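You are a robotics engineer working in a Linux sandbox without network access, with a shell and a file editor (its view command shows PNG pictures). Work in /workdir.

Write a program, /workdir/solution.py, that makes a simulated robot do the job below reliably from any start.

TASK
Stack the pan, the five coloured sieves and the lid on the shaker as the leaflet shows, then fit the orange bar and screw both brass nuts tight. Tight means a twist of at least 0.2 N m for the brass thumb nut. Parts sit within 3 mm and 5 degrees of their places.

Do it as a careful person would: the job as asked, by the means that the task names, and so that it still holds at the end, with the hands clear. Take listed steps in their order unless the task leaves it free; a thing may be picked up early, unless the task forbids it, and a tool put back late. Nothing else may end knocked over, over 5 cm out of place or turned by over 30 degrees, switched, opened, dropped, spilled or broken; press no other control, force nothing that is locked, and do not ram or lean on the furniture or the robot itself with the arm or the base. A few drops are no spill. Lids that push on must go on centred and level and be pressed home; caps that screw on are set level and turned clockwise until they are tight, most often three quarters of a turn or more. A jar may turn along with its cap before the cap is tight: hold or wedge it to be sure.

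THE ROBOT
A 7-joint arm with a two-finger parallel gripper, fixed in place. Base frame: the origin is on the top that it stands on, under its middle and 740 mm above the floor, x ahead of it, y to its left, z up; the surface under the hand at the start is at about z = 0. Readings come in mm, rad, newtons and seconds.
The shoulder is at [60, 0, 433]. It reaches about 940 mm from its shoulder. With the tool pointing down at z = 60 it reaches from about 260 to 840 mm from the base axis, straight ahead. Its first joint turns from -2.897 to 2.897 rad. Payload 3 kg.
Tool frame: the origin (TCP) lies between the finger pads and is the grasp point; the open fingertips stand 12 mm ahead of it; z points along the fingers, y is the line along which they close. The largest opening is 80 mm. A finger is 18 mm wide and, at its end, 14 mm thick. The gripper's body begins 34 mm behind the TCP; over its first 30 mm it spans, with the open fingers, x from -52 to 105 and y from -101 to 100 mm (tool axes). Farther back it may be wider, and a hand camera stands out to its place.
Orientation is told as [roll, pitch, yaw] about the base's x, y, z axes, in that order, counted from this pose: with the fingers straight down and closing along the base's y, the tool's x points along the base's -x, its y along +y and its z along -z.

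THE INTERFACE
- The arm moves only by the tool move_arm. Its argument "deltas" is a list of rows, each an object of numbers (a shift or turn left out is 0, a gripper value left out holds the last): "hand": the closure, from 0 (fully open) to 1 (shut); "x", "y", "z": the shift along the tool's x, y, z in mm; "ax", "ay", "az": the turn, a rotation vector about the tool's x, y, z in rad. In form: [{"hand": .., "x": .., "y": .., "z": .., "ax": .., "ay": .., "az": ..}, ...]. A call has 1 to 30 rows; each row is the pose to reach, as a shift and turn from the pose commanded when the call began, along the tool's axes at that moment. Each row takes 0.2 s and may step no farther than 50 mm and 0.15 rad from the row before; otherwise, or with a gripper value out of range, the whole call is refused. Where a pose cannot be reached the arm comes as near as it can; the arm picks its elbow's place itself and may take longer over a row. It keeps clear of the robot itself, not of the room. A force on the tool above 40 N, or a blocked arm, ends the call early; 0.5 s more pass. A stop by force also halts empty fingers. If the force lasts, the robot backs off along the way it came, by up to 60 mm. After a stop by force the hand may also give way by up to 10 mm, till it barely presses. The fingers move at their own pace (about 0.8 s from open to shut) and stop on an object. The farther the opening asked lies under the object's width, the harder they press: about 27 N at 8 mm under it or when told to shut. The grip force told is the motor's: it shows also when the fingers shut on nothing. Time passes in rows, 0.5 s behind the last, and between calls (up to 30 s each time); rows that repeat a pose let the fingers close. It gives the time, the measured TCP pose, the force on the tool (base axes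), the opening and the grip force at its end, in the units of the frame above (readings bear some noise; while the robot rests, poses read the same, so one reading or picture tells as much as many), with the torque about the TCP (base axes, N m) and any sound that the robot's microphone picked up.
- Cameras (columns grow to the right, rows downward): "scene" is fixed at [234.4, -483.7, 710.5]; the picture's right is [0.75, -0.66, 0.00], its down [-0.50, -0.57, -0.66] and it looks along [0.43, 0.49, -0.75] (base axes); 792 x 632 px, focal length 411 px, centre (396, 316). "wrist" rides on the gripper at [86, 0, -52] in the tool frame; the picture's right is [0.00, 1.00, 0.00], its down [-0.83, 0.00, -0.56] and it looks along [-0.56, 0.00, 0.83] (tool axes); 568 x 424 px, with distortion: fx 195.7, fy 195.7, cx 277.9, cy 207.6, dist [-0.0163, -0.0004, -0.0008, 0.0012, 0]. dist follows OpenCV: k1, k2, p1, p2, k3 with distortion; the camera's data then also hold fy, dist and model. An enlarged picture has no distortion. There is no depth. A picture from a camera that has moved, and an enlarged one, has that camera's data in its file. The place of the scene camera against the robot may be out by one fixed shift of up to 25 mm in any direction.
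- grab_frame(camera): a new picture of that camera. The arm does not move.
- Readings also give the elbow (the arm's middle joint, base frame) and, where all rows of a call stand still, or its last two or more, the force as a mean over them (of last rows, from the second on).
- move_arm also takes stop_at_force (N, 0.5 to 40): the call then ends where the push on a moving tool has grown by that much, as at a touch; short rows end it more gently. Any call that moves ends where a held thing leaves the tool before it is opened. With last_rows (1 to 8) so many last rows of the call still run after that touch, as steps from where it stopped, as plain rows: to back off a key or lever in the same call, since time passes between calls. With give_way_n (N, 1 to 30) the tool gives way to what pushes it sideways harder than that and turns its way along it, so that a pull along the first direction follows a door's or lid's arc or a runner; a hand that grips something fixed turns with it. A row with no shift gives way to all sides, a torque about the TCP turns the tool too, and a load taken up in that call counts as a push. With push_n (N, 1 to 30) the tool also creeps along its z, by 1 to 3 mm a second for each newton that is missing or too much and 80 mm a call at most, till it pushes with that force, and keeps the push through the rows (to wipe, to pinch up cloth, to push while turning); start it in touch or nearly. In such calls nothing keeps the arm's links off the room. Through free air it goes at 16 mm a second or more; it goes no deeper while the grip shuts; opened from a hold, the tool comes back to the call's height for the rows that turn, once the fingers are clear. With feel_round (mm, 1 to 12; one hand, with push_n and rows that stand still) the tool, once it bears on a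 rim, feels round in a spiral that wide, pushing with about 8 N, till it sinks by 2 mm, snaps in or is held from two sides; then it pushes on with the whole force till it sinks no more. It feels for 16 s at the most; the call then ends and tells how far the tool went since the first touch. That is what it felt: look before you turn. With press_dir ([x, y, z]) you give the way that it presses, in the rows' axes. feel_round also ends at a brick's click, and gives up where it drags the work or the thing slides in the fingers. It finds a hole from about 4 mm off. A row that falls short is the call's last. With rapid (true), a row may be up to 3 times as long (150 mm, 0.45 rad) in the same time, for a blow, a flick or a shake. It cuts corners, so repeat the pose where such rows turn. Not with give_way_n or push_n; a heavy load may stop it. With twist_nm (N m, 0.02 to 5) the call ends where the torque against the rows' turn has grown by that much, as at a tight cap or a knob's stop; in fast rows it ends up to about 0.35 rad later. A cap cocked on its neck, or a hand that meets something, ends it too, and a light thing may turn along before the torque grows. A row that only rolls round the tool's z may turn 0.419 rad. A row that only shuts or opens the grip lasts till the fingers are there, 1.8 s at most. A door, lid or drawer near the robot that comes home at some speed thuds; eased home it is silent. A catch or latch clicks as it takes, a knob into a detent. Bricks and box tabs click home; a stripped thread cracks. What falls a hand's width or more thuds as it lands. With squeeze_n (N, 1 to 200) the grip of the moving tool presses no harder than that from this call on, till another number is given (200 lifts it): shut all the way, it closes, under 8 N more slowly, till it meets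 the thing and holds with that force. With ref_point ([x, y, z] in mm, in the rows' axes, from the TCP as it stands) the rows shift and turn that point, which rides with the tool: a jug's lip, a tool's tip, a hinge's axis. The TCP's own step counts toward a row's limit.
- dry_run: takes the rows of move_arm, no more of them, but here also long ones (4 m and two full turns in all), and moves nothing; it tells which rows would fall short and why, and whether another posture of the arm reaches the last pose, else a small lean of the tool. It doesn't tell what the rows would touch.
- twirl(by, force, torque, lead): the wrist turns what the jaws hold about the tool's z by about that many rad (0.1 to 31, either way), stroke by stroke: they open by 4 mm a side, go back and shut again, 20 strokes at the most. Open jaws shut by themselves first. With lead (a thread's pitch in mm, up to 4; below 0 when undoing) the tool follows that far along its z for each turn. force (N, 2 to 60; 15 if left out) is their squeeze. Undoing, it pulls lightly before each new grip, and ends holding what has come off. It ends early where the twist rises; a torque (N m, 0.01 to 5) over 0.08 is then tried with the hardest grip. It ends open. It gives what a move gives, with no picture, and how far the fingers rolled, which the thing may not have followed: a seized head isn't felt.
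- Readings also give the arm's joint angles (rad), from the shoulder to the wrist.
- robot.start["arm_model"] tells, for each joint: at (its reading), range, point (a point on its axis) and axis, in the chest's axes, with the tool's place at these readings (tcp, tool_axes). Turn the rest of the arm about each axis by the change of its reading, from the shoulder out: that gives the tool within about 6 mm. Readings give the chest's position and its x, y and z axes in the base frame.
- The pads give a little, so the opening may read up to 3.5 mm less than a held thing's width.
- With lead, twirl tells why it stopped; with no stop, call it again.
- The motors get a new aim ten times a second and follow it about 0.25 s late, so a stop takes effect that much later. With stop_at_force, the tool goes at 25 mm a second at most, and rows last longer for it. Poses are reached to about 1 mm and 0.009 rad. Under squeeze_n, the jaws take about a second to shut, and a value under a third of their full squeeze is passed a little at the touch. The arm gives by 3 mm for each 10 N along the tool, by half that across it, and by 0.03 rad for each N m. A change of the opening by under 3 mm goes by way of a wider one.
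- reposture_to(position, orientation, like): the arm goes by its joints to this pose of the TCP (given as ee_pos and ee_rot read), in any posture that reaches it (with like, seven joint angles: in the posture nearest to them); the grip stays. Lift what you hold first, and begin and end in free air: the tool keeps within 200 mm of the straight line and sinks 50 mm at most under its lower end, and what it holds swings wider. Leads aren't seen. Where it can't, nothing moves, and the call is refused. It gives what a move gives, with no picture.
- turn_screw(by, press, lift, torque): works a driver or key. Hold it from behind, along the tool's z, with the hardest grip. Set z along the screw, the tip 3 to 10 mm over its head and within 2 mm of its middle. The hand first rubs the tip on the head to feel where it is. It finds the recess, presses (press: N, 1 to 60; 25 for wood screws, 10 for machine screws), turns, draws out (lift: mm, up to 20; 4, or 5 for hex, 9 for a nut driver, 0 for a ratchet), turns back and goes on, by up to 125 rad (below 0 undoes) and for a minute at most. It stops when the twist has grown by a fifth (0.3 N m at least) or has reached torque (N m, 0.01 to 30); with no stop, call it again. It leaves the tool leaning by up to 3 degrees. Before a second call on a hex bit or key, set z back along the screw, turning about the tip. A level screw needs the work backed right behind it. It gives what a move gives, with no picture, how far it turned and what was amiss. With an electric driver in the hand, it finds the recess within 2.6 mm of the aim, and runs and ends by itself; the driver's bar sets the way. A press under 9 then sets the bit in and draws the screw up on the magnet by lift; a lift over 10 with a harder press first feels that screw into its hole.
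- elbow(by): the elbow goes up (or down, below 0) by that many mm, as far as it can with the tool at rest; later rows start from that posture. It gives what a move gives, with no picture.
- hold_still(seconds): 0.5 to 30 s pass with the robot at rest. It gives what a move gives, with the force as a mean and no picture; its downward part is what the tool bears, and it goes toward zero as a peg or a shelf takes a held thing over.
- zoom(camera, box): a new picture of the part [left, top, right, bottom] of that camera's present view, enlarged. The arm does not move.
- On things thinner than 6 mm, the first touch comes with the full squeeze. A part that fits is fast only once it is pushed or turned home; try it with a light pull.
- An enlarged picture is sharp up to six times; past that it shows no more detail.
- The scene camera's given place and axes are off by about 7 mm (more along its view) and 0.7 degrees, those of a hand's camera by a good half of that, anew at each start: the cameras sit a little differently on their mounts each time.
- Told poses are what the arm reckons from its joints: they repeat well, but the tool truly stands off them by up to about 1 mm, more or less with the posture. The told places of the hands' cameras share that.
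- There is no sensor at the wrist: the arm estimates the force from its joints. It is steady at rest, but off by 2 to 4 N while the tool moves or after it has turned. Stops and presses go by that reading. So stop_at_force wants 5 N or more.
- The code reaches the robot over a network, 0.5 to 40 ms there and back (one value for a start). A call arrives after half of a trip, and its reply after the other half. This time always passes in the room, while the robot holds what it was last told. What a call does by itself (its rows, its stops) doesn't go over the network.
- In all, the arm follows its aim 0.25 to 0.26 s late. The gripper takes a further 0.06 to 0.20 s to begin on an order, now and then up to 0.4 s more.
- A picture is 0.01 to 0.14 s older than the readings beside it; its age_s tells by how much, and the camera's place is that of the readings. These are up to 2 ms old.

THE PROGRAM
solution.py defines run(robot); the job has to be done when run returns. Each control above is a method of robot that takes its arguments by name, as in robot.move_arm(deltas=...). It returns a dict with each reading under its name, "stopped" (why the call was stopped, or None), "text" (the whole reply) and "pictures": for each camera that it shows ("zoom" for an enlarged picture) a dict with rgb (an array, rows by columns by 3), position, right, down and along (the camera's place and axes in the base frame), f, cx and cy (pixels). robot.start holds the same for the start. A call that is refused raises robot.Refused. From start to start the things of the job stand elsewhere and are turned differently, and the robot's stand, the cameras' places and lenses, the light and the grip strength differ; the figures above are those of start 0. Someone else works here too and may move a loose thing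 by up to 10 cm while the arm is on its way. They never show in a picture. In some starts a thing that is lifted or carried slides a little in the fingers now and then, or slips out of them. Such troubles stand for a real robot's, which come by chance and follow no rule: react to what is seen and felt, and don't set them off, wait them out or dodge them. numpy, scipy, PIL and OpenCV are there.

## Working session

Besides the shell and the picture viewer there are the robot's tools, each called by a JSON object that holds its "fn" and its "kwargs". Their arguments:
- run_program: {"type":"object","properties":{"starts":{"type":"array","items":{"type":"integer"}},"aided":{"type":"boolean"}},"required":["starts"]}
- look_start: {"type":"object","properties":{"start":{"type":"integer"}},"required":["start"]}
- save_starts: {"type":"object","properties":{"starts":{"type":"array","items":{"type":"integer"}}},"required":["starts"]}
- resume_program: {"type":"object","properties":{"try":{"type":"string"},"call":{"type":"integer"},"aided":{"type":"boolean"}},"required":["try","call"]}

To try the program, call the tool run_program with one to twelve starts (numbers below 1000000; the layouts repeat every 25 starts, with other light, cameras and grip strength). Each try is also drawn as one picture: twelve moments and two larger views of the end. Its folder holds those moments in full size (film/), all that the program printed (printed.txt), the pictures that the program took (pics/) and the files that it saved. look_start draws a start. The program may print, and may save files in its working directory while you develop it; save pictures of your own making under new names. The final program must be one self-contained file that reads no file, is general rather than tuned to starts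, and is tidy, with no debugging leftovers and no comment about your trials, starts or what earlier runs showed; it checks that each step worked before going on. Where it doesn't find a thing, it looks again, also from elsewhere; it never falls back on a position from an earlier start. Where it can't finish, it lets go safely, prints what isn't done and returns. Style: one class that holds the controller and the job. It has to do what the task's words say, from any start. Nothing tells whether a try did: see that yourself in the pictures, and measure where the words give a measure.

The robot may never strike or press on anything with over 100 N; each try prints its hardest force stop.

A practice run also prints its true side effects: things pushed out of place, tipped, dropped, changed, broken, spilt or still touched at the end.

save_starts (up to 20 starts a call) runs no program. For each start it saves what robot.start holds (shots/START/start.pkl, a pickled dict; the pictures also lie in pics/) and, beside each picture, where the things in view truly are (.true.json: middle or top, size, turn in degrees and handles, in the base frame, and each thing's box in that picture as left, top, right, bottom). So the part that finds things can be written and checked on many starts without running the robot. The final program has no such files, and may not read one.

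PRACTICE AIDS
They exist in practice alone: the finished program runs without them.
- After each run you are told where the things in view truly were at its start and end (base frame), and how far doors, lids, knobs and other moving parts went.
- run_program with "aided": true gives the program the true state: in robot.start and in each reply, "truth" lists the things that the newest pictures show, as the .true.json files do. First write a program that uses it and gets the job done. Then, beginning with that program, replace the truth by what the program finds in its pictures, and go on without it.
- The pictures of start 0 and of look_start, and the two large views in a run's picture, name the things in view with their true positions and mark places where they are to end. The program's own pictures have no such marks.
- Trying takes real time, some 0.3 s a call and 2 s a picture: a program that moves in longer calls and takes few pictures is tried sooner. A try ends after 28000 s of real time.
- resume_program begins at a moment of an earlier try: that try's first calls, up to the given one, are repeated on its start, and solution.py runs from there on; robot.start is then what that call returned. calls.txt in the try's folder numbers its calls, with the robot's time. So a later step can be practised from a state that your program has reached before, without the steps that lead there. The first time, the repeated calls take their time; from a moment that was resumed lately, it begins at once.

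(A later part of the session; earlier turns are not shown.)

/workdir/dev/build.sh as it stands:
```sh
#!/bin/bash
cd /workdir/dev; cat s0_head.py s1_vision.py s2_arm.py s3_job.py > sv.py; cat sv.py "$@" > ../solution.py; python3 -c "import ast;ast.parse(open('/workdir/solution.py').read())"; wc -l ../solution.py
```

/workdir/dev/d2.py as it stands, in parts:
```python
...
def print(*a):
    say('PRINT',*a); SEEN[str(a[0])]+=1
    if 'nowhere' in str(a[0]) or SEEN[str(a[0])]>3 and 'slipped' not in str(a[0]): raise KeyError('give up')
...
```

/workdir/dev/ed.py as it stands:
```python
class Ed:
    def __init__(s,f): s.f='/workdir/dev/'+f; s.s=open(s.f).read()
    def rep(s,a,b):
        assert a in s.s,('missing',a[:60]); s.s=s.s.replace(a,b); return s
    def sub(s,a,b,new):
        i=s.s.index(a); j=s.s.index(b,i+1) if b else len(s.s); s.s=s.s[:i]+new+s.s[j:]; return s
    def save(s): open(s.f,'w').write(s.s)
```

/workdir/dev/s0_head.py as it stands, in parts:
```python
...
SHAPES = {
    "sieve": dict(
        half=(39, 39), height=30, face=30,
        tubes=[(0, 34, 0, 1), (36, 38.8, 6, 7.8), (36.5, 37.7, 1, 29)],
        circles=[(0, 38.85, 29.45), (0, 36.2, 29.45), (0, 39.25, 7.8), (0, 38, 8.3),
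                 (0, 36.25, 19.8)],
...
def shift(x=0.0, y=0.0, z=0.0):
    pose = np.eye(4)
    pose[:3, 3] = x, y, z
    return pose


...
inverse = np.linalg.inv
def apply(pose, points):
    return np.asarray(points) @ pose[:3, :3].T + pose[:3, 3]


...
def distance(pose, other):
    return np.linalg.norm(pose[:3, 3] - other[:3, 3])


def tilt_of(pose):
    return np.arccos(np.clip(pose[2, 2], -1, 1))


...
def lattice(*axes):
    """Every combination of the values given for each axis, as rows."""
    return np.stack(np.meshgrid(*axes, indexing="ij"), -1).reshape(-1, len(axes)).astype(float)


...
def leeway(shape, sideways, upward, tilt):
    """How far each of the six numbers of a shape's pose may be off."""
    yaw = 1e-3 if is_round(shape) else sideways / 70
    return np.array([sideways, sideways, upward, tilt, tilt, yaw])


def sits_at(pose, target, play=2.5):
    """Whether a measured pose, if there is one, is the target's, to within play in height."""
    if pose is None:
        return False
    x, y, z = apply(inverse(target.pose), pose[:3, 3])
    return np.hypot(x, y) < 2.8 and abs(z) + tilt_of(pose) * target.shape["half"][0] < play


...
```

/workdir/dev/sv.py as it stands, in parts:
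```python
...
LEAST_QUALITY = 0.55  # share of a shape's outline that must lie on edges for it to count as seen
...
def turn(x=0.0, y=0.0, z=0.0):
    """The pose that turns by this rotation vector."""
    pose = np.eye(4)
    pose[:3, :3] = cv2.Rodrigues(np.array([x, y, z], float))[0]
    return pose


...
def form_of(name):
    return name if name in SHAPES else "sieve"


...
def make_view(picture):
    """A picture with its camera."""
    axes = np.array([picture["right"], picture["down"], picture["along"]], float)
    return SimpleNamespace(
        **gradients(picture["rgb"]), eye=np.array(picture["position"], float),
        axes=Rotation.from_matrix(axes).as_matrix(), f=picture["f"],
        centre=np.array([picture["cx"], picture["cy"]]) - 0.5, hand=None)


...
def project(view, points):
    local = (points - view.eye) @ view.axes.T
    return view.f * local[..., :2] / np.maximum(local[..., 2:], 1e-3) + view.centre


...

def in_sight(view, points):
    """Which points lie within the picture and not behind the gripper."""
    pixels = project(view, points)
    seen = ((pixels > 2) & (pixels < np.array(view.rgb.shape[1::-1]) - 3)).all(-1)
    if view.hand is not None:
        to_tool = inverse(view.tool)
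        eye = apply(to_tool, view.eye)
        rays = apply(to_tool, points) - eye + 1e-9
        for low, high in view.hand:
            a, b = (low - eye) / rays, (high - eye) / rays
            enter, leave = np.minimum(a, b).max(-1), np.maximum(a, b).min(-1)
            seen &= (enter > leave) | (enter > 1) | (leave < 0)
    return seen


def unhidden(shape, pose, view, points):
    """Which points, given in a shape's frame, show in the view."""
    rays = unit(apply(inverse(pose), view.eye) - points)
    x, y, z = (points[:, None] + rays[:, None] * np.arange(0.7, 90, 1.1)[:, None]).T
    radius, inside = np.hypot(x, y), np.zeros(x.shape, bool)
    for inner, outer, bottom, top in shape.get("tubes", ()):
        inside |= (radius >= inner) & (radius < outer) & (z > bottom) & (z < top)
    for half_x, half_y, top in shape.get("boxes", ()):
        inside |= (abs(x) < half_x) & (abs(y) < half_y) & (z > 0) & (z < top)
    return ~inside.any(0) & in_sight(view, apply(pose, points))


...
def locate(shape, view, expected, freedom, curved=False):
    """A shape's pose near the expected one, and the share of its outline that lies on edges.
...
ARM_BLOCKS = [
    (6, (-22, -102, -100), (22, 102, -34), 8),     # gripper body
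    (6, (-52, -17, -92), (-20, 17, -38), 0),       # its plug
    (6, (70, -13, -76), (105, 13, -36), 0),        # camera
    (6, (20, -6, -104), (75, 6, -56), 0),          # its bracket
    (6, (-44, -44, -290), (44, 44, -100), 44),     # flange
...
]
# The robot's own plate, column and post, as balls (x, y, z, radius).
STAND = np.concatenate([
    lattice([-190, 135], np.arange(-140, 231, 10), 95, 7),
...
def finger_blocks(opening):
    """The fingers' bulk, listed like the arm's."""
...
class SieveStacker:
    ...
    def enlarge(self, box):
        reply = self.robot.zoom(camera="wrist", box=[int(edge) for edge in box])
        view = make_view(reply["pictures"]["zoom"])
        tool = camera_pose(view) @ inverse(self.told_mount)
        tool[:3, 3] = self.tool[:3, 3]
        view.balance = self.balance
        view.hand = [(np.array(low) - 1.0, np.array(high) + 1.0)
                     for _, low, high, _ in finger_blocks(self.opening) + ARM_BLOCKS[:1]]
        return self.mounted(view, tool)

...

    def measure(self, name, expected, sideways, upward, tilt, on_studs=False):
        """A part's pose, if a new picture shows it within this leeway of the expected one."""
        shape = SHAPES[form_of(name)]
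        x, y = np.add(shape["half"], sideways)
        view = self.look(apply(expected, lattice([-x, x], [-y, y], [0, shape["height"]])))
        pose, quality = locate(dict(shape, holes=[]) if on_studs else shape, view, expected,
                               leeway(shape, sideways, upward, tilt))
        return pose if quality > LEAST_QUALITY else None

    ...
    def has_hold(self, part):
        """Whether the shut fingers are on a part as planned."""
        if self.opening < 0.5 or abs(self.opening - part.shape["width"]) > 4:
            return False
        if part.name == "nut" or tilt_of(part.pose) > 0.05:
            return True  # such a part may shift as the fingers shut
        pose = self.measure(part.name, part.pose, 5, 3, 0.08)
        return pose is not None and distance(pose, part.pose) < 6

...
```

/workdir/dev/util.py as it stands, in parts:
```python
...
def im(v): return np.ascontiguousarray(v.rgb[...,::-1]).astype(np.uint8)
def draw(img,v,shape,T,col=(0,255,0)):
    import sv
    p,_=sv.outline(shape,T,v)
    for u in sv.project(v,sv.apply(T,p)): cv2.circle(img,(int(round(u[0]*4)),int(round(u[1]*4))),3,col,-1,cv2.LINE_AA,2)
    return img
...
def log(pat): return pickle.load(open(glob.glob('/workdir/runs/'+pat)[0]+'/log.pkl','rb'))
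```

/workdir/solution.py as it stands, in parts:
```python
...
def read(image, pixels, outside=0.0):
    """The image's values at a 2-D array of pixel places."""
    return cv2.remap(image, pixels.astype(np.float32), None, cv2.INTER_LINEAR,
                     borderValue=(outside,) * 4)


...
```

View /workdir/dev/a.png

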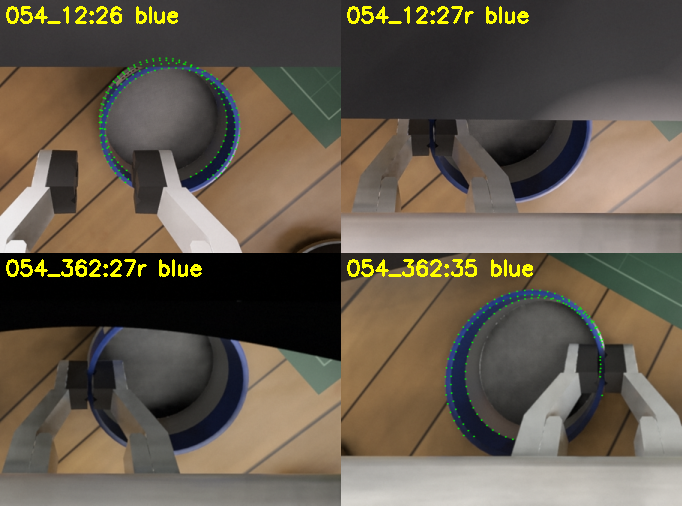

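```bash
cd /workdir/dev && cp s3_job.py s3_v054.py && cp s1_vision.py s1_v054.py && cp s2_arm.py s2_v054.py && cp s0_head.py s0_v054.py && cat > e56.py <<'EOF'
from ed import Ed
(Ed('s0_head.py').rep('''    return np.hypot(x, y) < 2.8 and abs(z) + tilt_of(pose) * target.shape["half"][0] < play
''','''    return np.hypot(x, y) < 2.8 and abs(z) + np.hypot(*pose[2, :2] * target.shape["half"]) < play
''').save())
(Ed('s1_vision.py').rep("- 0.5, hand=None)","- 0.5, screens=[])")
.sub('''def in_sight(view, points):''','''def unhidden(''','''def in_sight(view, points):
    """Which points lie within the picture and not behind one of the blocks that screen it."""
    pixels = project(view, points)
    seen = ((pixels > 2) & (pixels < np.array(view.rgb.shape[1::-1]) - 3)).all(-1)
    for pose, low, high in view.screens:
        eye, rays = apply(inverse(pose), view.eye), (points - view.eye) @ pose[:3, :3] + 1e-9
        a, b = (low - eye - 1) / rays, (high - eye + 1) / rays
        enter, leave = np.minimum(a, b).max(-1), np.maximum(a, b).min(-1)
        seen &= (enter > leave) | (enter > 1) | (leave < 0)
    return seen


''').save())
(Ed('s2_arm.py').rep('''# The robot's own plate, column and post, as balls (x, y, z, radius).
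''','''PLATE = (-190, -140, 88), (135, 230, 100)  # the corners of the plate that the arm stands on
# The plate's edges, the arm's column and the post behind it, as balls (x, y, z, radius).
''').save())
(Ed('s3_job.py').rep('''        view.hand = [(np.array(low) - 1.0, np.array(high) + 1.0)
                     for _, low, high, _ in finger_blocks(self.opening) + ARM_BLOCKS[:1]]
''','''        view.screens = [(shift(), *PLATE)] + [
            (tool, low, high) for _, low, high, _ in finger_blocks(self.opening) + ARM_BLOCKS[:1]]
''').save())
EOF
python3 e56.py && ./build.sh d2.py && cat >> util.py <<'EOF'
_mk=mkview
def mkview(d):
    import sv
    v=_mk(d)
    if d.get('hand') is not None: v.screens=[(np.eye(4),*sv.PLATE)]+[(v.tool,l+1,h-1) for l,h in v.hand]
    if 'balance' not in d: v.balance=np.ones(3)
    return v
EOF
cat > t49.py <<'EOF'
from sv import *
from util import *
ims=[]
for pat,i in (('054_start12',26),('054_start12',27),('054_start412',27),('054_start362',27),('054_start362',11),('054_start362',13)):
    S,L=log(pat); d=L[i]; v=mkview(d); img=im(v)
    if 'expected' in d:
        sh=SHAPES['sieve']; p,q=locate(sh,v,d['expected'],leeway(sh,5,3,.08)); print(pat,i,'%.2f -> %.2f'%(d['quality'],q),distance(p,d['expected'])); draw(img,v,sh,p)
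    (a,b,_),(c,e,z)=PLATE
    P=np.r_[lattice([a,c],np.arange(b,e,2),z),lattice(np.arange(a,c,2),[b,e],z)]; P=P[(P-v.eye)@v.axes[2]>3]
    for u in project(v,P):
        if abs(u).max()<3000: cv2.circle(img,(int(u[0]),int(u[1])),2,(0,0,255),-1)
    ims.append(cv2.resize(img,(400,300)))
cv2.imwrite('a.png',np.vstack([np.hstack(ims[:3]),np.hstack(ims[3:])]))
EOF
python3 t49.py
```

```text
1696 ../solution.py
054_start12 26 0.82 -> 0.96 1.3922497102500977
054_start12 27 0.29 -> 0.00 0.0
054_start412 27 0.32 -> 0.00 0.0
054_start362 27 0.54 -> 0.00 0.0
```

View /workdir/dev/a.png

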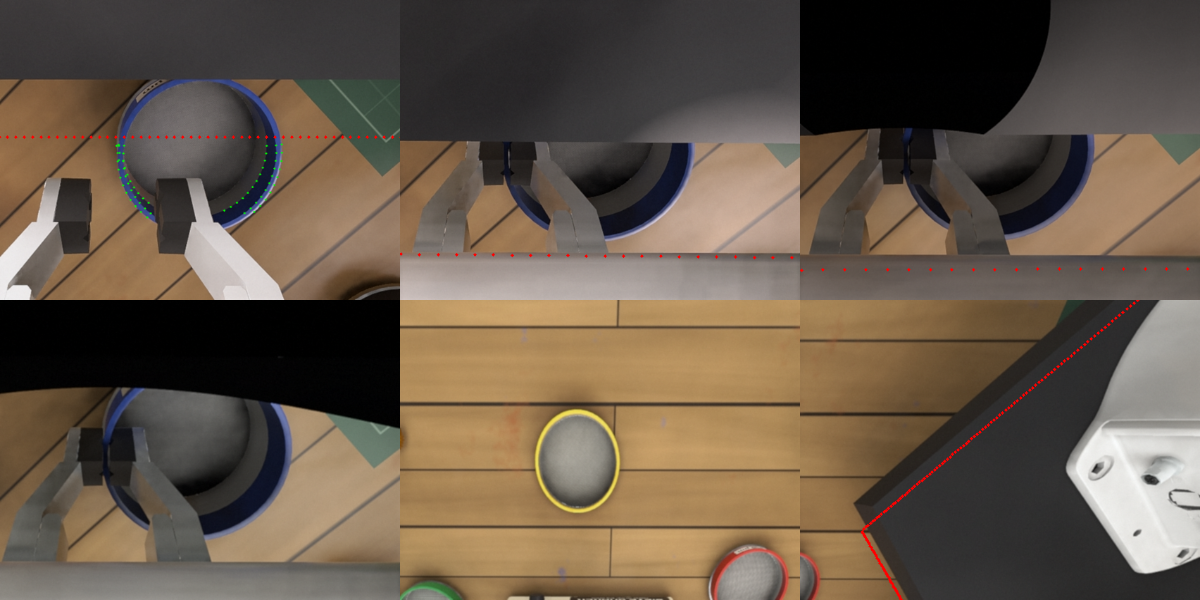

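```bash
cd /workdir/dev && cp s3_v054.py s3_job.py && cp s1_v054.py s1_vision.py && cp s2_v054.py s2_arm.py && python3 - <<'EOF'
from ed import Ed
Ed('util.py').rep("    if d.get('hand') is not None: v.screens=[(np.eye(4),*sv.PLATE)]+[(v.tool,l+1,h-1) for l,h in v.hand]\n","").save()
(Ed('s3_job.py')
.rep("def measure(self, name, expected, sideways, upward, tilt, on_studs=False):","def measure(self, name, expected, sideways, upward, tilt, on_studs=False, least=LEAST_QUALITY):")
.rep("return pose if quality > LEAST_QUALITY else None","return pose if quality > least else None")
.rep("pose = self.measure(part.name, part.pose, 5, 3, 0.08)\n","pose = self.measure(part.name, part.pose, 5, 3, 0.08, least=0.27)  # it may be half hidden\n")
.save())
EOF
./build.sh d2.py; cat > t50.py <<'EOF'
# quality of has_hold when the sieve really lies elsewhere
from sv import *
from util import *
rng=np.random.default_rng(0); Q=[]
for pat in ('054_start23','054_start369','054_start398'):
    S,L=log(pat)
    for d in L:
        if 'has_hold' in d['tag'] and form_of(d['name'])=='sieve':
            v=mkview(d); sh=SHAPES['sieve']
            for a in (.5,-.5,1,-1,3):
                g=shift(*v.tool[:3,3]); e=g@turn(z=a)@inverse(g)@d['pose']; p,q=locate(sh,v,e,leeway(sh,5,3,.08)); Q.append(q*(distance(p,e)<6))
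print(np.sort(Q)[::-1][:15],len(Q))
EOF
python3 t50.py
```

```text
1698 ../solution.py
[0.35 0.33 0.32 0.32 0.31 0.28 0.27 0.24 0.24 0.24 0.23 0.23 0.23 0.23 0.19] 100
```

```bash
cd /workdir/dev && ./build.sh && awk 'length>100 {print FILENAME": "FNR}' ../solution.py; grep -n -i "open(\|pickle\|import time\|TODO\|debug\|start [0-9]\|trial" ../solution.py; python3 - <<'EOF'
import ast,re
src=open('/workdir/solution.py').read(); t=ast.parse(src)
names=[n.name for n in ast.walk(t) if isinstance(n,(ast.FunctionDef,ast.ClassDef))]+[x.id for n in t.body if isinstance(n,ast.Assign) for g in n.targets for x in ast.walk(g) if isinstance(x,ast.Name)]
names+=[a.asname or a.name for n in t.body if isinstance(n,(ast.Import,ast.ImportFrom)) for a in n.names]
print('unused',[n for n in names if len(re.findall(r'\b'+n+r'\b',src))<2])
EOF
sed -n '/def plan_grasp/,/def free_spots/p;/def approach(self/,/def pick_up/p' ../solution.py
```

```text
1622 ../solution.py
475:        step = solve(lambda trial, m=marks: misfit(m, nudged(expected, trial)), step, freedom)
549:    def poses(trial):
551:            place_camera(view, view.tool @ nudged(mount, trial[:6]))
552:        return nudged(mount, trial[:6]), nudged(shaker, trial[6:])
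554:    def errors(trial):
555:        pose = poses(trial)[1]
996:        trials = [(cost + 10 * abs(swing), poses, swing)
998:        for least, poses, swing in sorted(trials, key=lambda trial: trial[0]):
unused ['run', '__init__']
    def plan_grasp(self, part, seat, pull=(0, 0, 0)):
        """How to take hold of a part, if possible in a way that lets it go straight to its seat.

        pull: how far the part is to be shifted first.
        """
        moved, ways = make_part(part.name, shift(*pull) @ part.pose, rest=part.rest), []
        for x, y, z in part.shape["grips"]:
            delivery = self.plan_delivery(part.shape, inverse(fingertips_at(x, y, z)), seat)
            onward = min(delivery.cost, 40) if delivery else 40
            places = [spin @ shift(x, y, z) for spin in same_looks(part.shape, part.rest)]
            ways += approaches(moved, places, onward + abs(x) / 3)
        return self.plan(ways, part.shape["gape"], part)

    def plan_pull(self, part, pull):
        """How to bring the fingertips to one of a part's handholds and shift them from there."""
        length, width = part.shape["half"]
        for holds, opening in handholds(part):
            ways = []
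            for x, hold in itertools.product(span(length - width, 40), holds):
                places = [shift(x) @ turn(z=yaw) @ hold for yaw in span(3, 0.3)]
                ways += [(cost, [hover, work, pull @ work])
                         for cost, (hover, work) in approaches(part, places, abs(x) / 3)]
            way = self.plan(ways, opening, part)
            if way:
                way.opening, way.pull = opening, pull
                return way
        return None

    def plan_slide(self, part, seat):
        """How to draw a part along the bench to where it can be grasped."""
        own, things = bulk(part)[:, :2], np.concatenate([self.obstacles(part), self.clutter])
        options = []
        for direction in ring(1, 0, 24):
            pulls = direction * np.arange(0, 170, 15)[:, None]
            room = np.array([(cdist(own + pull[:2], things[:, :2]) - things[:, 3]).min()
                             for pull in pulls])
            is_clear = np.minimum.accumulate(room) > min(room[0] - 1, 10)
            costs = awkwardness(part.pose[:3, 3] + pulls, room) + pulls @ direction / 60
            options += list(zip(costs[is_clear], pulls[is_clear]))[1::2]
        for _, pull in sorted(options, key=lambda option: option[0]):
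            way = self.plan_grasp(part, seat, pull) and self.plan_pull(part, shift(*pull))
            if way:
                return way
        return None

    def free_spots(self, shape, near):
    def approach(self, part, seat, planner):
        """Hovers over a part, planning anew until it is seen to lie as was thought.

        Gives the way down to it, or None if the planner finds none.
        """
        self.clutter = self.clutter[cdist(self.clutter[:, :2], bulk(part)[:, :2]).min(1) > 25]
        for _ in range(3):
            way = planner(part, seat)
            if way is None:
                return None
            self.set_fingers(part.shape["gape"])
            self.travel(way.joints)
            seen, planned = self.examine(part), part.pose
            if seen is None:
                break
            vars(part).update(vars(seen))
            if (abs(step_between(planned, part.pose)) < [4, 4, 4, 0.04, 0.04, 0.04]).all():
                way.poses = part.pose @ inverse(planned) @ way.poses
                return way
        self.shunned.append(way.joints)
        raise Setback(f"the {part.name} isn't where it was seen")

    def slide_clear(self, part, seat):
        """Draws a part that the fingers can't get round to a handier spot, with their tips."""
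        way = self.approach(part, seat, self.plan_slide)
        self.forget(part)
        if way is None:
            self.shunned.append(self.joints)
            raise Setback(f"the hand can't get at the {part.name}")
        press = shift(z=-2.5) @ way.poses[1]
        self.set_fingers(way.opening)
        self.ease_down(shift(z=6) @ press)
        self.move(press, pace=1.5)
        if self.move(way.pull @ press, stop_at_force=25):
            raise Setback(f"the {part.name} caught on something")
        self.lift(HOVER)

    def has_hold(self, part):
        """Whether the shut fingers are on a part as planned."""
        if self.opening < 0.5 or abs(self.opening - part.shape["width"]) > 4:
            return False
        if part.name == "nut" or tilt_of(part.pose) > 0.05:
            return True  # such a part may shift as the fingers shut
        pose = self.measure(part.name, part.pose, 5, 3, 0.08, least=0.27)  # it may be half hidden
        return pose is not None and distance(pose, part.pose) < 6

    def pick_up(self, part, way):
```

```bash
cd /workdir/dev && python3 - <<'EOF'
from ed import Ed
Ed('s3_job.py').rep('''        self.clutter = self.clutter[cdist(''','''        # The part itself may have been taken for clutter.
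        self.clutter = self.clutter[cdist(''').save()
EOF
./build.sh && cp ../solution.py final_055.py && md5sum ../solution.py && tail -8 ../solution.py
```

```text
1623 ../solution.py
61a672c76396dfc136a0b053846e46ed  ../solution.py
            if target.name == "nut" and not self.persist(self.tighten, target):
                undone.append("a nut isn't tight")
        self.persist(self.withdraw)
        print(f"Not done: {', '.join(undone)}." if undone else "The stack is built and clamped.")


def run(robot):
    SieveStacker(robot).work()
```

{"fn": "run_program", "kwargs": {"starts": [450,451,452,453,454,455,456,457,458,459,460,462]}}

```text
start 450: the program ran to its end; ended at 550 s after 398 calls; force stops 0; side effects: none; picture: runs/055_start450/film.png
truly, at the start (base frame, mm): sieve pan middle [783.0, -360.0, 15.0], turned -37.0 degrees; blue sieve middle [342.0, -127.0, 15.0], turned -66.0 degrees; green sieve middle [471.0, -380.0, 15.0], turned 76.0 degrees; yellow sieve middle [466.0, -35.0, 15.0], turned -47.0 degrees; red sieve middle [368.0, -300.0, 15.0], turned -70.0 degrees; black sieve middle [359.0, 67.0, 15.0], turned -6.0 degrees; sieve lid middle [684.0, -278.0, 14.0], turned -150.0 degrees; clamp bar middle [587.0, -116.0, 6.0], turned -73.0 degrees; brass thumb nut middle [592.0, -399.0, 7.0], turned -113.0 degrees; brass thumb nut middle [630.0, -445.0, 7.0], turned -101.0 degrees
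truly, at the end (base frame, mm): sieve pan middle [506.0, -216.0, 51.0], turned 39.0 degrees; blue sieve middle [506.0, -216.0, 75.0], turned -83.0 degrees; green sieve middle [506.0, -216.0, 99.0], turned 91.0 degrees; yellow sieve middle [506.0, -216.0, 123.0], turned -63.0 degrees; red sieve middle [506.0, -216.0, 147.0], turned -70.0 degrees; black sieve middle [506.0, -216.0, 171.0], turned -65.0 degrees; sieve lid middle [506.0, -216.0, 194.0], turned -165.0 degrees; clamp bar middle [505.0, -216.0, 214.0], turned -45.0 degrees; brass thumb nut middle [558.0, -268.0, 227.0], turned -122.0 degrees; brass thumb nut middle [453.0, -163.0, 227.0], turned -95.0 degrees; sieve leaflet middle [715.0, 40.0, 133.0], turned -41.0 degrees; bearing bar middle [772.0, -468.0, 15.0], turned -45.0 degrees
The stack is built and clamped.

start 451: the program ran to its end; ended at 572 s after 421 calls; force stops 0; side effects: none; picture: runs/055_start451/film.png
truly, at the start (base frame, mm): sieve pan middle [745.0, 299.0, 15.0], turned 146.0 degrees; blue sieve middle [270.0, 64.0, 15.0], turned -22.0 degrees; green sieve middle [601.0, 167.0, 15.0], turned 74.0 degrees; yellow sieve middle [465.0, 68.0, 15.0], turned -18.0 degrees; red sieve middle [284.0, 285.0, 15.0], turned -4.0 degrees; black sieve middle [148.0, 306.0, 15.0], turned 172.0 degrees; sieve lid middle [618.0, 329.0, 14.0], turned 59.0 degrees; clamp bar middle [453.0, 366.0, 6.0], turned -15.0 degrees; brass thumb nut middle [742.0, 96.0, 7.0], turned 76.0 degrees; brass thumb nut middle [613.0, 78.0, 7.0], turned -135.0 degrees; sieve leaflet middle [464.0, 540.0, 133.0], turned -4.0 degrees
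truly, at the end (base frame, mm): sieve pan middle [460.0, 205.0, 51.0], turned 177.0 degrees; blue sieve middle [460.0, 205.0, 75.0], turned -141.0 degrees; green sieve middle [460.0, 205.0, 99.0], turned 104.0 degrees; yellow sieve middle [460.0, 205.0, 123.0], turned -19.0 degrees; red sieve middle [460.0, 205.0, 147.0], turned -34.0 degrees; black sieve middle [460.0, 205.0, 171.0], turned 96.0 degrees; sieve lid middle [460.0, 205.0, 194.0], turned 74.0 degrees; clamp bar middle [459.0, 204.0, 214.0], turned 0.0 degrees; brass thumb nut middle [386.0, 205.0, 227.0], turned 81.0 degrees; brass thumb nut middle [534.0, 205.0, 227.0], turned -176.0 degrees; sieve leaflet middle [464.0, 540.0, 133.0], turned -4.0 degrees; bearing bar middle [827.0, 215.0, 15.0], turned 0.0 degrees
Setback: the pan isn't where it was seen
The stack is built and clamped.

start 452: the program ran to its end; ended at 925 s after 648 calls; force stops 1, the hardest at 40 N; side effects: none; picture: runs/055_start452/film.png
truly, at the start (base frame, mm): sieve pan middle [740.0, -318.0, 15.0], turned -134.0 degrees; blue sieve middle [225.0, 31.0, 15.0], turned -63.0 degrees; green sieve middle [609.0, -359.0, 15.0], turned -97.0 degrees; yellow sieve middle [442.0, 24.0, 15.0], turned -169.0 degrees; red sieve middle [307.0, -156.0, 15.0], turned -22.0 degrees; black sieve middle [401.0, 179.0, 15.0], turned 12.0 degrees; sieve lid middle [660.0, -220.0, 14.0], turned 114.0 degrees; clamp bar middle [552.0, -99.0, 6.0], turned -45.0 degrees; brass thumb nut middle [474.0, -351.0, 7.0], turned 106.0 degrees; brass thumb nut middle [569.0, -180.0, 7.0], turned 69.0 degrees; sieve leaflet middle [710.0, 48.0, 133.0], turned -47.0 degrees
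truly, at the end (base frame, mm): sieve pan middle [470.0, -181.0, 51.0], turned -129.0 degrees; blue sieve middle [470.0, -181.0, 75.0], turned -169.0 degrees; green sieve middle [470.0, -180.0, 99.0], turned -90.0 degrees; yellow sieve middle [470.0, -180.0, 123.0], turned 34.0 degrees; red sieve middle [470.0, -180.0, 147.0], turned -38.0 degrees; black sieve middle [470.0, -180.0, 171.0], turned -19.0 degrees; sieve lid middle [470.0, -181.0, 194.0], turned 69.0 degrees; clamp bar middle [471.0, -180.0, 214.0], turned -45.0 degrees; brass thumb nut middle [418.0, -128.0, 227.0], turned 70.0 degrees; brass thumb nut middle [523.0, -233.0, 227.0], turned -37.0 degrees; sieve leaflet middle [710.0, 48.0, 133.0], turned -47.0 degrees; bearing bar middle [737.0, -433.0, 15.0], turned -45.0 degrees
Setback: the green slipped out of the fingers
Setback: the yellow slipped out of the fingers
Setback: the yellow slipped out of the fingers
Setback: the yellow isn't where it was seen
Setback: the nut slipped out of the fingers
Setback: the force on the tool passed its limit at 40 N (the readings are from after the stop); the commanded pose is now the measured one
Setback: the nut slipped out of the fingers
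The stack is built and clamped.

start 453: the program ran to its end; ended at 582 s after 437 calls; force stops 0; side effects: none; picture: runs/055_start453/film.png
truly, at the start (base frame, mm): sieve pan middle [817.0, -204.0, 15.0], turned -125.0 degrees; blue sieve middle [206.0, 18.0, 15.0], turned -104.0 degrees; green sieve middle [495.0, -363.0, 15.0], turned 135.0 degrees; yellow sieve middle [424.0, 77.0, 15.0], turned -109.0 degrees; red sieve middle [352.0, -38.0, 15.0], turned -62.0 degrees; black sieve middle [341.0, -210.0, 15.0], turned 51.0 degrees; sieve lid middle [658.0, -324.0, 14.0], turned 128.0 degrees; clamp bar middle [545.0, -68.0, 6.0], turned 0.0 degrees; brass thumb nut middle [602.0, -385.0, 7.0], turned 96.0 degrees; brass thumb nut middle [663.0, -147.0, 7.0], turned -34.0 degrees; sieve leaflet middle [677.0, 93.0, 133.0], turned -40.0 degrees
truly, at the end (base frame, mm): sieve pan middle [471.0, -180.0, 51.0], turned -64.0 degrees; blue sieve middle [471.0, -180.0, 75.0], turned -108.0 degrees; green sieve middle [471.0, -181.0, 99.0], turned 136.0 degrees; yellow sieve middle [471.0, -181.0, 123.0], turned -170.0 degrees; red sieve middle [471.0, -181.0, 147.0], turned 178.0 degrees; black sieve middle [471.0, -181.0, 171.0], turned 50.0 degrees; sieve lid middle [471.0, -181.0, 194.0], turned 142.0 degrees; clamp bar middle [470.0, -180.0, 214.0], turned -45.0 degrees; brass thumb nut middle [418.0, -128.0, 227.0], turned 102.0 degrees; brass thumb nut middle [523.0, -233.0, 227.0], turned -52.0 degrees; bearing bar middle [737.0, -433.0, 15.0], turned -45.0 degrees; sieve leaflet middle [677.0, 93.0, 133.0], turned -40.0 degrees
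The stack is built and clamped.

start 454: the program ran to its end; ended at 546 s after 408 calls; force stops 0; side effects: none; picture: runs/055_start454/film.png
truly, at the start (base frame, mm): sieve pan middle [656.0, -262.0, 15.0], turned 130.0 degrees; blue sieve middle [224.0, -12.0, 15.0], turned -100.0 degrees; green sieve middle [457.0, -389.0, 15.0], turned -21.0 degrees; yellow sieve middle [373.0, -292.0, 15.0], turned -139.0 degrees; red sieve middle [293.0, -186.0, 15.0], turned 179.0 degrees; black sieve middle [327.0, 111.0, 15.0], turned 165.0 degrees; sieve lid middle [568.0, -430.0, 14.0], turned 46.0 degrees; clamp bar middle [448.0, -24.0, 6.0], turned -21.0 degrees; brass thumb nut middle [605.0, -152.0, 7.0], turned 29.0 degrees; brass thumb nut middle [714.0, -189.0, 7.0], turned -69.0 degrees
truly, at the end (base frame, mm): sieve pan middle [470.0, -180.0, 51.0], turned 25.0 degrees; blue sieve middle [470.0, -180.0, 75.0], turned -175.0 degrees; green sieve middle [470.0, -181.0, 99.0], turned 7.0 degrees; yellow sieve middle [470.0, -180.0, 123.0], turned -140.0 degrees; red sieve middle [470.0, -180.0, 147.0], turned 133.0 degrees; black sieve middle [471.0, -180.0, 171.0], turned 44.0 degrees; sieve lid middle [471.0, -180.0, 194.0], turned 76.0 degrees; clamp bar middle [471.0, -181.0, 214.0], turned -45.0 degrees; brass thumb nut middle [523.0, -233.0, 227.0], turned 21.0 degrees; brass thumb nut middle [418.0, -128.0, 227.0], turned -90.0 degrees; sieve leaflet middle [718.0, 64.0, 133.0], turned -47.0 degrees; bearing bar middle [737.0, -433.0, 15.0], turned -45.0 degrees
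The stack is built and clamped.

start 455: the program ran to its end; ended at 602 s after 445 calls; force stops 0; side effects: none; picture: runs/055_start455/film.png
truly, at the start (base frame, mm): sieve pan middle [750.0, 258.0, 15.0], turned 9.0 degrees; blue sieve middle [233.0, 109.0, 15.0], turned -36.0 degrees; green sieve middle [576.0, 79.0, 15.0], turned 68.0 degrees; yellow sieve middle [324.0, 335.0, 15.0], turned 124.0 degrees; red sieve middle [432.0, 17.0, 15.0], turned -89.0 degrees; black sieve middle [203.0, 266.0, 15.0], turned -89.0 degrees; sieve lid middle [627.0, 220.0, 14.0], turned 17.0 degrees; clamp bar middle [478.0, 345.0, 6.0], turned -36.0 degrees; brass thumb nut middle [766.0, 23.0, 7.0], turned 129.0 degrees; brass thumb nut middle [723.0, 373.0, 7.0], turned -150.0 degrees
truly, at the end (base frame, mm): sieve pan middle [460.0, 205.0, 51.0], turned 85.0 degrees; blue sieve middle [460.0, 205.0, 75.0], turned -111.0 degrees; green sieve middle [460.0, 205.0, 99.0], turned 69.0 degrees; yellow sieve middle [460.0, 205.0, 123.0], turned 144.0 degrees; red sieve middle [460.0, 205.0, 147.0], turned -89.0 degrees; black sieve middle [460.0, 205.0, 171.0], turned -146.0 degrees; sieve lid middle [460.0, 205.0, 194.0], turned -28.0 degrees; clamp bar middle [460.0, 204.0, 214.0], turned 0.0 degrees; brass thumb nut middle [534.0, 205.0, 227.0], turned 125.0 degrees; brass thumb nut middle [386.0, 205.0, 227.0], turned -173.0 degrees; sieve leaflet middle [478.0, 526.0, 133.0], turned 1.0 degrees; bearing bar middle [827.0, 215.0, 15.0], turned 0.0 degrees
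Setback: the yellow slipped out of the fingers
The stack is built and clamped.

start 456: the program ran to its end; ended at 569 s after 418 calls; force stops 0; side effects: none; picture: runs/055_start456/film.png
truly, at the start (base frame, mm): sieve pan middle [284.0, -763.0, 15.0], turned -78.0 degrees; blue sieve middle [16.0, -456.0, 15.0], turned -30.0 degrees; green sieve middle [-7.0, -658.0, 15.0], turned -68.0 degrees; yellow sieve middle [296.0, -292.0, 15.0], turned 86.0 degrees; red sieve middle [27.0, -311.0, 15.0], turned 134.0 degrees; black sieve middle [187.0, -273.0, 15.0], turned -85.0 degrees; sieve lid middle [260.0, -628.0, 14.0], turned -54.0 degrees; clamp bar middle [293.0, -461.0, 6.0], turned -70.0 degrees; brass thumb nut middle [78.0, -783.0, 7.0], turned 125.0 degrees; brass thumb nut middle [161.0, -616.0, 7.0], turned -43.0 degrees
truly, at the end (base frame, mm): sieve pan middle [155.0, -460.0, 51.0], turned 34.0 degrees; blue sieve middle [155.0, -460.0, 75.0], turned -1.0 degrees; green sieve middle [156.0, -460.0, 99.0], turned -40.0 degrees; yellow sieve middle [156.0, -461.0, 123.0], turned 42.0 degrees; red sieve middle [155.0, -460.0, 147.0], turned 134.0 degrees; black sieve middle [155.0, -461.0, 171.0], turned -115.0 degrees; sieve lid middle [155.0, -460.0, 194.0], turned -99.0 degrees; clamp bar middle [155.0, -461.0, 214.0], turned -90.0 degrees; brass thumb nut middle [155.0, -386.0, 227.0], turned -93.0 degrees; brass thumb nut middle [155.0, -534.0, 227.0], turned -82.0 degrees; sieve leaflet middle [482.0, -426.0, 133.0], turned -90.0 degrees; bearing bar middle [165.0, -827.0, 15.0], turned -90.0 degrees
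Setback: the pan isn't where it was seen
The stack is built and clamped.

start 457: the program ran to its end; ended at 572 s after 411 calls; force stops 0; side effects: none; picture: runs/055_start457/film.png
truly, at the start (base frame, mm): sieve pan middle [710.0, -347.0, 15.0], turned -34.0 degrees; blue sieve middle [239.0, -32.0, 15.0], turned -100.0 degrees; green sieve middle [449.0, -457.0, 15.0], turned -138.0 degrees; yellow sieve middle [419.0, 56.0, 15.0], turned -77.0 degrees; red sieve middle [553.0, -69.0, 15.0], turned -19.0 degrees; black sieve middle [292.0, 115.0, 15.0], turned -67.0 degrees; sieve lid middle [652.0, -203.0, 14.0], turned 47.0 degrees; clamp bar middle [327.0, -176.0, 6.0], turned 123.0 degrees; brass thumb nut middle [606.0, -341.0, 7.0], turned 27.0 degrees; brass thumb nut middle [525.0, -310.0, 7.0], turned 158.0 degrees
truly, at the end (base frame, mm): sieve pan middle [470.0, -180.0, 51.0], turned 25.0 degrees; blue sieve middle [470.0, -180.0, 75.0], turned -140.0 degrees; green sieve middle [470.0, -181.0, 99.0], turned -108.0 degrees; yellow sieve middle [470.0, -180.0, 123.0], turned -124.0 degrees; red sieve middle [470.0, -180.0, 147.0], turned 83.0 degrees; black sieve middle [470.0, -180.0, 171.0], turned 128.0 degrees; sieve lid middle [471.0, -180.0, 194.0], turned 62.0 degrees; clamp bar middle [470.0, -181.0, 214.0], turned 135.0 degrees; brass thumb nut middle [523.0, -233.0, 227.0], turned 22.0 degrees; brass thumb nut middle [418.0, -128.0, 227.0], turned 150.0 degrees; sieve leaflet middle [711.0, 23.0, 133.0], turned -42.0 degrees; bearing bar middle [737.0, -433.0, 15.0], turned -45.0 degrees
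The stack is built and clamped.

start 458: the program ran to its end; ended at 596 s after 417 calls; force stops 0; side effects: none; picture: runs/055_start458/film.png
truly, at the start (base frame, mm): sieve pan middle [728.0, -313.0, 15.0], turned 137.0 degrees; blue sieve middle [218.0, -33.0, 15.0], turned -68.0 degrees; green sieve middle [609.0, -380.0, 15.0], turned -60.0 degrees; yellow sieve middle [410.0, 13.0, 15.0], turned -18.0 degrees; red sieve middle [294.0, -222.0, 15.0], turned 51.0 degrees; black sieve middle [295.0, 107.0, 15.0], turned 114.0 degrees; sieve lid middle [613.0, -229.0, 14.0], turned -46.0 degrees; clamp bar middle [420.0, -351.0, 6.0], turned 140.0 degrees; brass thumb nut middle [688.0, -120.0, 7.0], turned -56.0 degrees; brass thumb nut middle [581.0, -295.0, 7.0], turned 137.0 degrees
truly, at the end (base frame, mm): sieve pan middle [470.0, -181.0, 51.0], turned -164.0 degrees; blue sieve middle [470.0, -181.0, 75.0], turned 86.0 degrees; green sieve middle [470.0, -181.0, 99.0], turned -90.0 degrees; yellow sieve middle [471.0, -181.0, 123.0], turned -93.0 degrees; red sieve middle [470.0, -180.0, 147.0], turned 50.0 degrees; black sieve middle [471.0, -181.0, 171.0], turned -37.0 degrees; sieve lid middle [472.0, -180.0, 194.0], turned -77.0 degrees; clamp bar middle [471.0, -180.0, 214.0], turned 135.0 degrees; brass thumb nut middle [523.0, -233.0, 227.0], turned -98.0 degrees; brass thumb nut middle [418.0, -128.0, 227.0], turned 117.0 degrees; sieve leaflet middle [730.0, 22.0, 133.0], turned -45.0 degrees; bearing bar middle [737.0, -433.0, 15.0], turned -45.0 degrees
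The stack is built and clamped.

start 459: the program ran to its end; ended at 551 s after 400 calls; force stops 0; side effects: none; picture: runs/055_start459/film.png
truly, at the start (base frame, mm): sieve pan middle [598.0, -329.0, 15.0], turned 139.0 degrees; blue sieve middle [302.0, -87.0, 15.0], turned -77.0 degrees; green sieve middle [471.0, -383.0, 15.0], turned 5.0 degrees; yellow sieve middle [459.0, 13.0, 15.0], turned -69.0 degrees; red sieve middle [371.0, -295.0, 15.0], turned -113.0 degrees; black sieve middle [329.0, 129.0, 15.0], turned -18.0 degrees; sieve lid middle [721.0, -288.0, 14.0], turned 49.0 degrees; clamp bar middle [574.0, -103.0, 6.0], turned 104.0 degrees; brass thumb nut middle [516.0, -467.0, 7.0], turned -107.0 degrees; brass thumb nut middle [653.0, -487.0, 7.0], turned 83.0 degrees
truly, at the end (base frame, mm): sieve pan middle [470.0, -180.0, 51.0], turned 50.0 degrees; blue sieve middle [471.0, -181.0, 75.0], turned 134.0 degrees; green sieve middle [471.0, -181.0, 99.0], turned 21.0 degrees; yellow sieve middle [470.0, -181.0, 123.0], turned -68.0 degrees; red sieve middle [470.0, -181.0, 147.0], turned -113.0 degrees; black sieve middle [470.0, -180.0, 171.0], turned -92.0 degrees; sieve lid middle [471.0, -180.0, 194.0], turned 4.0 degrees; clamp bar middle [470.0, -180.0, 214.0], turned -45.0 degrees; brass thumb nut middle [418.0, -128.0, 227.0], turned -99.0 degrees; brass thumb nut middle [523.0, -233.0, 227.0], turned 76.0 degrees; sieve leaflet middle [685.0, 38.0, 133.0], turned -46.0 degrees; bearing bar middle [737.0, -433.0, 15.0], turned -45.0 degrees
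The stack is built and clamped.

start 460: the program ran to its end; ended at 2506 s after 2250 calls; force stops 0; side effects: sv nut0 on the floor; picture: runs/055_start460/film.png
truly, at the start (base frame, mm): sieve pan middle [654.0, -397.0, 15.0], turned -65.0 degrees; blue sieve middle [248.0, 35.0, 15.0], turned -59.0 degrees; green sieve middle [682.0, -227.0, 15.0], turned -49.0 degrees; yellow sieve middle [409.0, -34.0, 15.0], turned -11.0 degrees; red sieve middle [399.0, -287.0, 15.0], turned -37.0 degrees; black sieve middle [358.0, 131.0, 15.0], turned 72.0 degrees; sieve lid middle [463.0, -421.0, 14.0], turned 142.0 degrees; clamp bar middle [579.0, -83.0, 6.0], turned -46.0 degrees; brass thumb nut middle [850.0, -224.0, 7.0], turned -85.0 degrees; brass thumb nut middle [783.0, -353.0, 7.0], turned 87.0 degrees; sieve leaflet middle [713.0, 64.0, 133.0], turned -46.0 degrees
truly, at the end (base frame, mm): sieve pan middle [471.0, -181.0, 51.0], turned 54.0 degrees; blue sieve middle [470.0, -181.0, 75.0], turned -134.0 degrees; green sieve middle [470.0, -181.0, 99.0], turned -106.0 degrees; yellow sieve middle [470.0, -181.0, 123.0], turned 10.0 degrees; red sieve middle [470.0, -181.0, 147.0], turned -39.0 degrees; black sieve middle [471.0, -181.0, 171.0], turned 97.0 degrees; sieve lid middle [470.0, -181.0, 194.0], turned 112.0 degrees; clamp bar middle [470.0, -181.0, 214.0], turned -45.0 degrees; brass thumb nut middle [418.0, -128.0, 227.0], turned -163.0 degrees
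Setback: the black isn't where it was seen
Setback: the nut slipped out of the fingers
Setback: the nut is nowhere to be seen
Setback: the nut is nowhere to be seen
Setback: the nut is nowhere to be seen
Setback: the nut is nowhere to be seen
Setback: the nut is nowhere to be seen
Setback: the nut is nowhere to be seen
Setback: the nut is nowhere to be seen
Setback: the nut is nowhere to be seen
Setback: the nut is nowhere to be seen
Setback: the nut is nowhere to be seen
Setback: the nut is nowhere to be seen
Setback: the nut is nowhere to be seen
Not done: the nut isn't fitted.

start 462: the program ran to its end; ended at 758 s after 560 calls; force stops 0; side effects: none; picture: runs/055_start462/film.png
truly, at the start (base frame, mm): sieve pan middle [305.0, 786.0, 15.0], turned 36.0 degrees; blue sieve middle [-45.0, 263.0, 15.0], turned 26.0 degrees; green sieve middle [332.0, 575.0, 15.0], turned -45.0 degrees; yellow sieve middle [316.0, 352.0, 15.0], turned -178.0 degrees; red sieve middle [108.0, 298.0, 15.0], turned 53.0 degrees; black sieve middle [-170.0, 388.0, 15.0], turned 54.0 degrees; sieve lid middle [219.0, 677.0, 14.0], turned 18.0 degrees; clamp bar middle [48.0, 528.0, 6.0], turned 26.0 degrees; brass thumb nut middle [457.0, 462.0, 7.0], turned 45.0 degrees; brass thumb nut middle [476.0, 601.0, 7.0], turned 116.0 degrees
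truly, at the end (base frame, mm): sieve pan middle [180.0, 470.0, 51.0], turned 141.0 degrees; blue sieve middle [180.0, 470.0, 75.0], turned -65.0 degrees; green sieve middle [180.0, 470.0, 99.0], turned 16.0 degrees; yellow sieve middle [180.0, 471.0, 123.0], turned -162.0 degrees; red sieve middle [180.0, 470.0, 147.0], turned -157.0 degrees; black sieve middle [180.0, 470.0, 171.0], turned -36.0 degrees; sieve lid middle [180.0, 470.0, 194.0], turned 3.0 degrees; clamp bar middle [180.0, 470.0, 214.0], turned 45.0 degrees; brass thumb nut middle [128.0, 418.0, 227.0], turned 38.0 degrees; brass thumb nut middle [233.0, 523.0, 227.0], turned 106.0 degrees; sieve leaflet middle [11.0, 716.0, 133.0], turned 46.0 degrees; bearing bar middle [433.0, 737.0, 15.0], turned 45.0 degrees
The stack is built and clamped.
```

```bash
cd /workdir/runs/055_start460 && ls; grep -n "left the tool\|thud" calls.txt | head; sed -n '296,312p' calls.txt | cut -c1-260; cd ../055_start452; grep -n "40 N" calls.txt | head -3 | cut -c1-200
```

```text
calls.txt
film
film.png
pics
printed.txt
solution.py
296 376.3 s zoom
297 378.7 s move_arm
298 379.4 s move_arm
299 381.0 s move_arm
300 382.0 s move_arm
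301 388.0 s reposture_to
302 389.4 s reposture_to
303 389.4 s zoom
304 391.3 s move_arm
305 391.3 s zoom
306 392.6 s move_arm
307 393.5 s move_arm
308 394.2 s move_arm
309 395.0 s move_arm
310 397.5 s move_arm
311 397.6 s zoom
312 399.2 s move_arm
```

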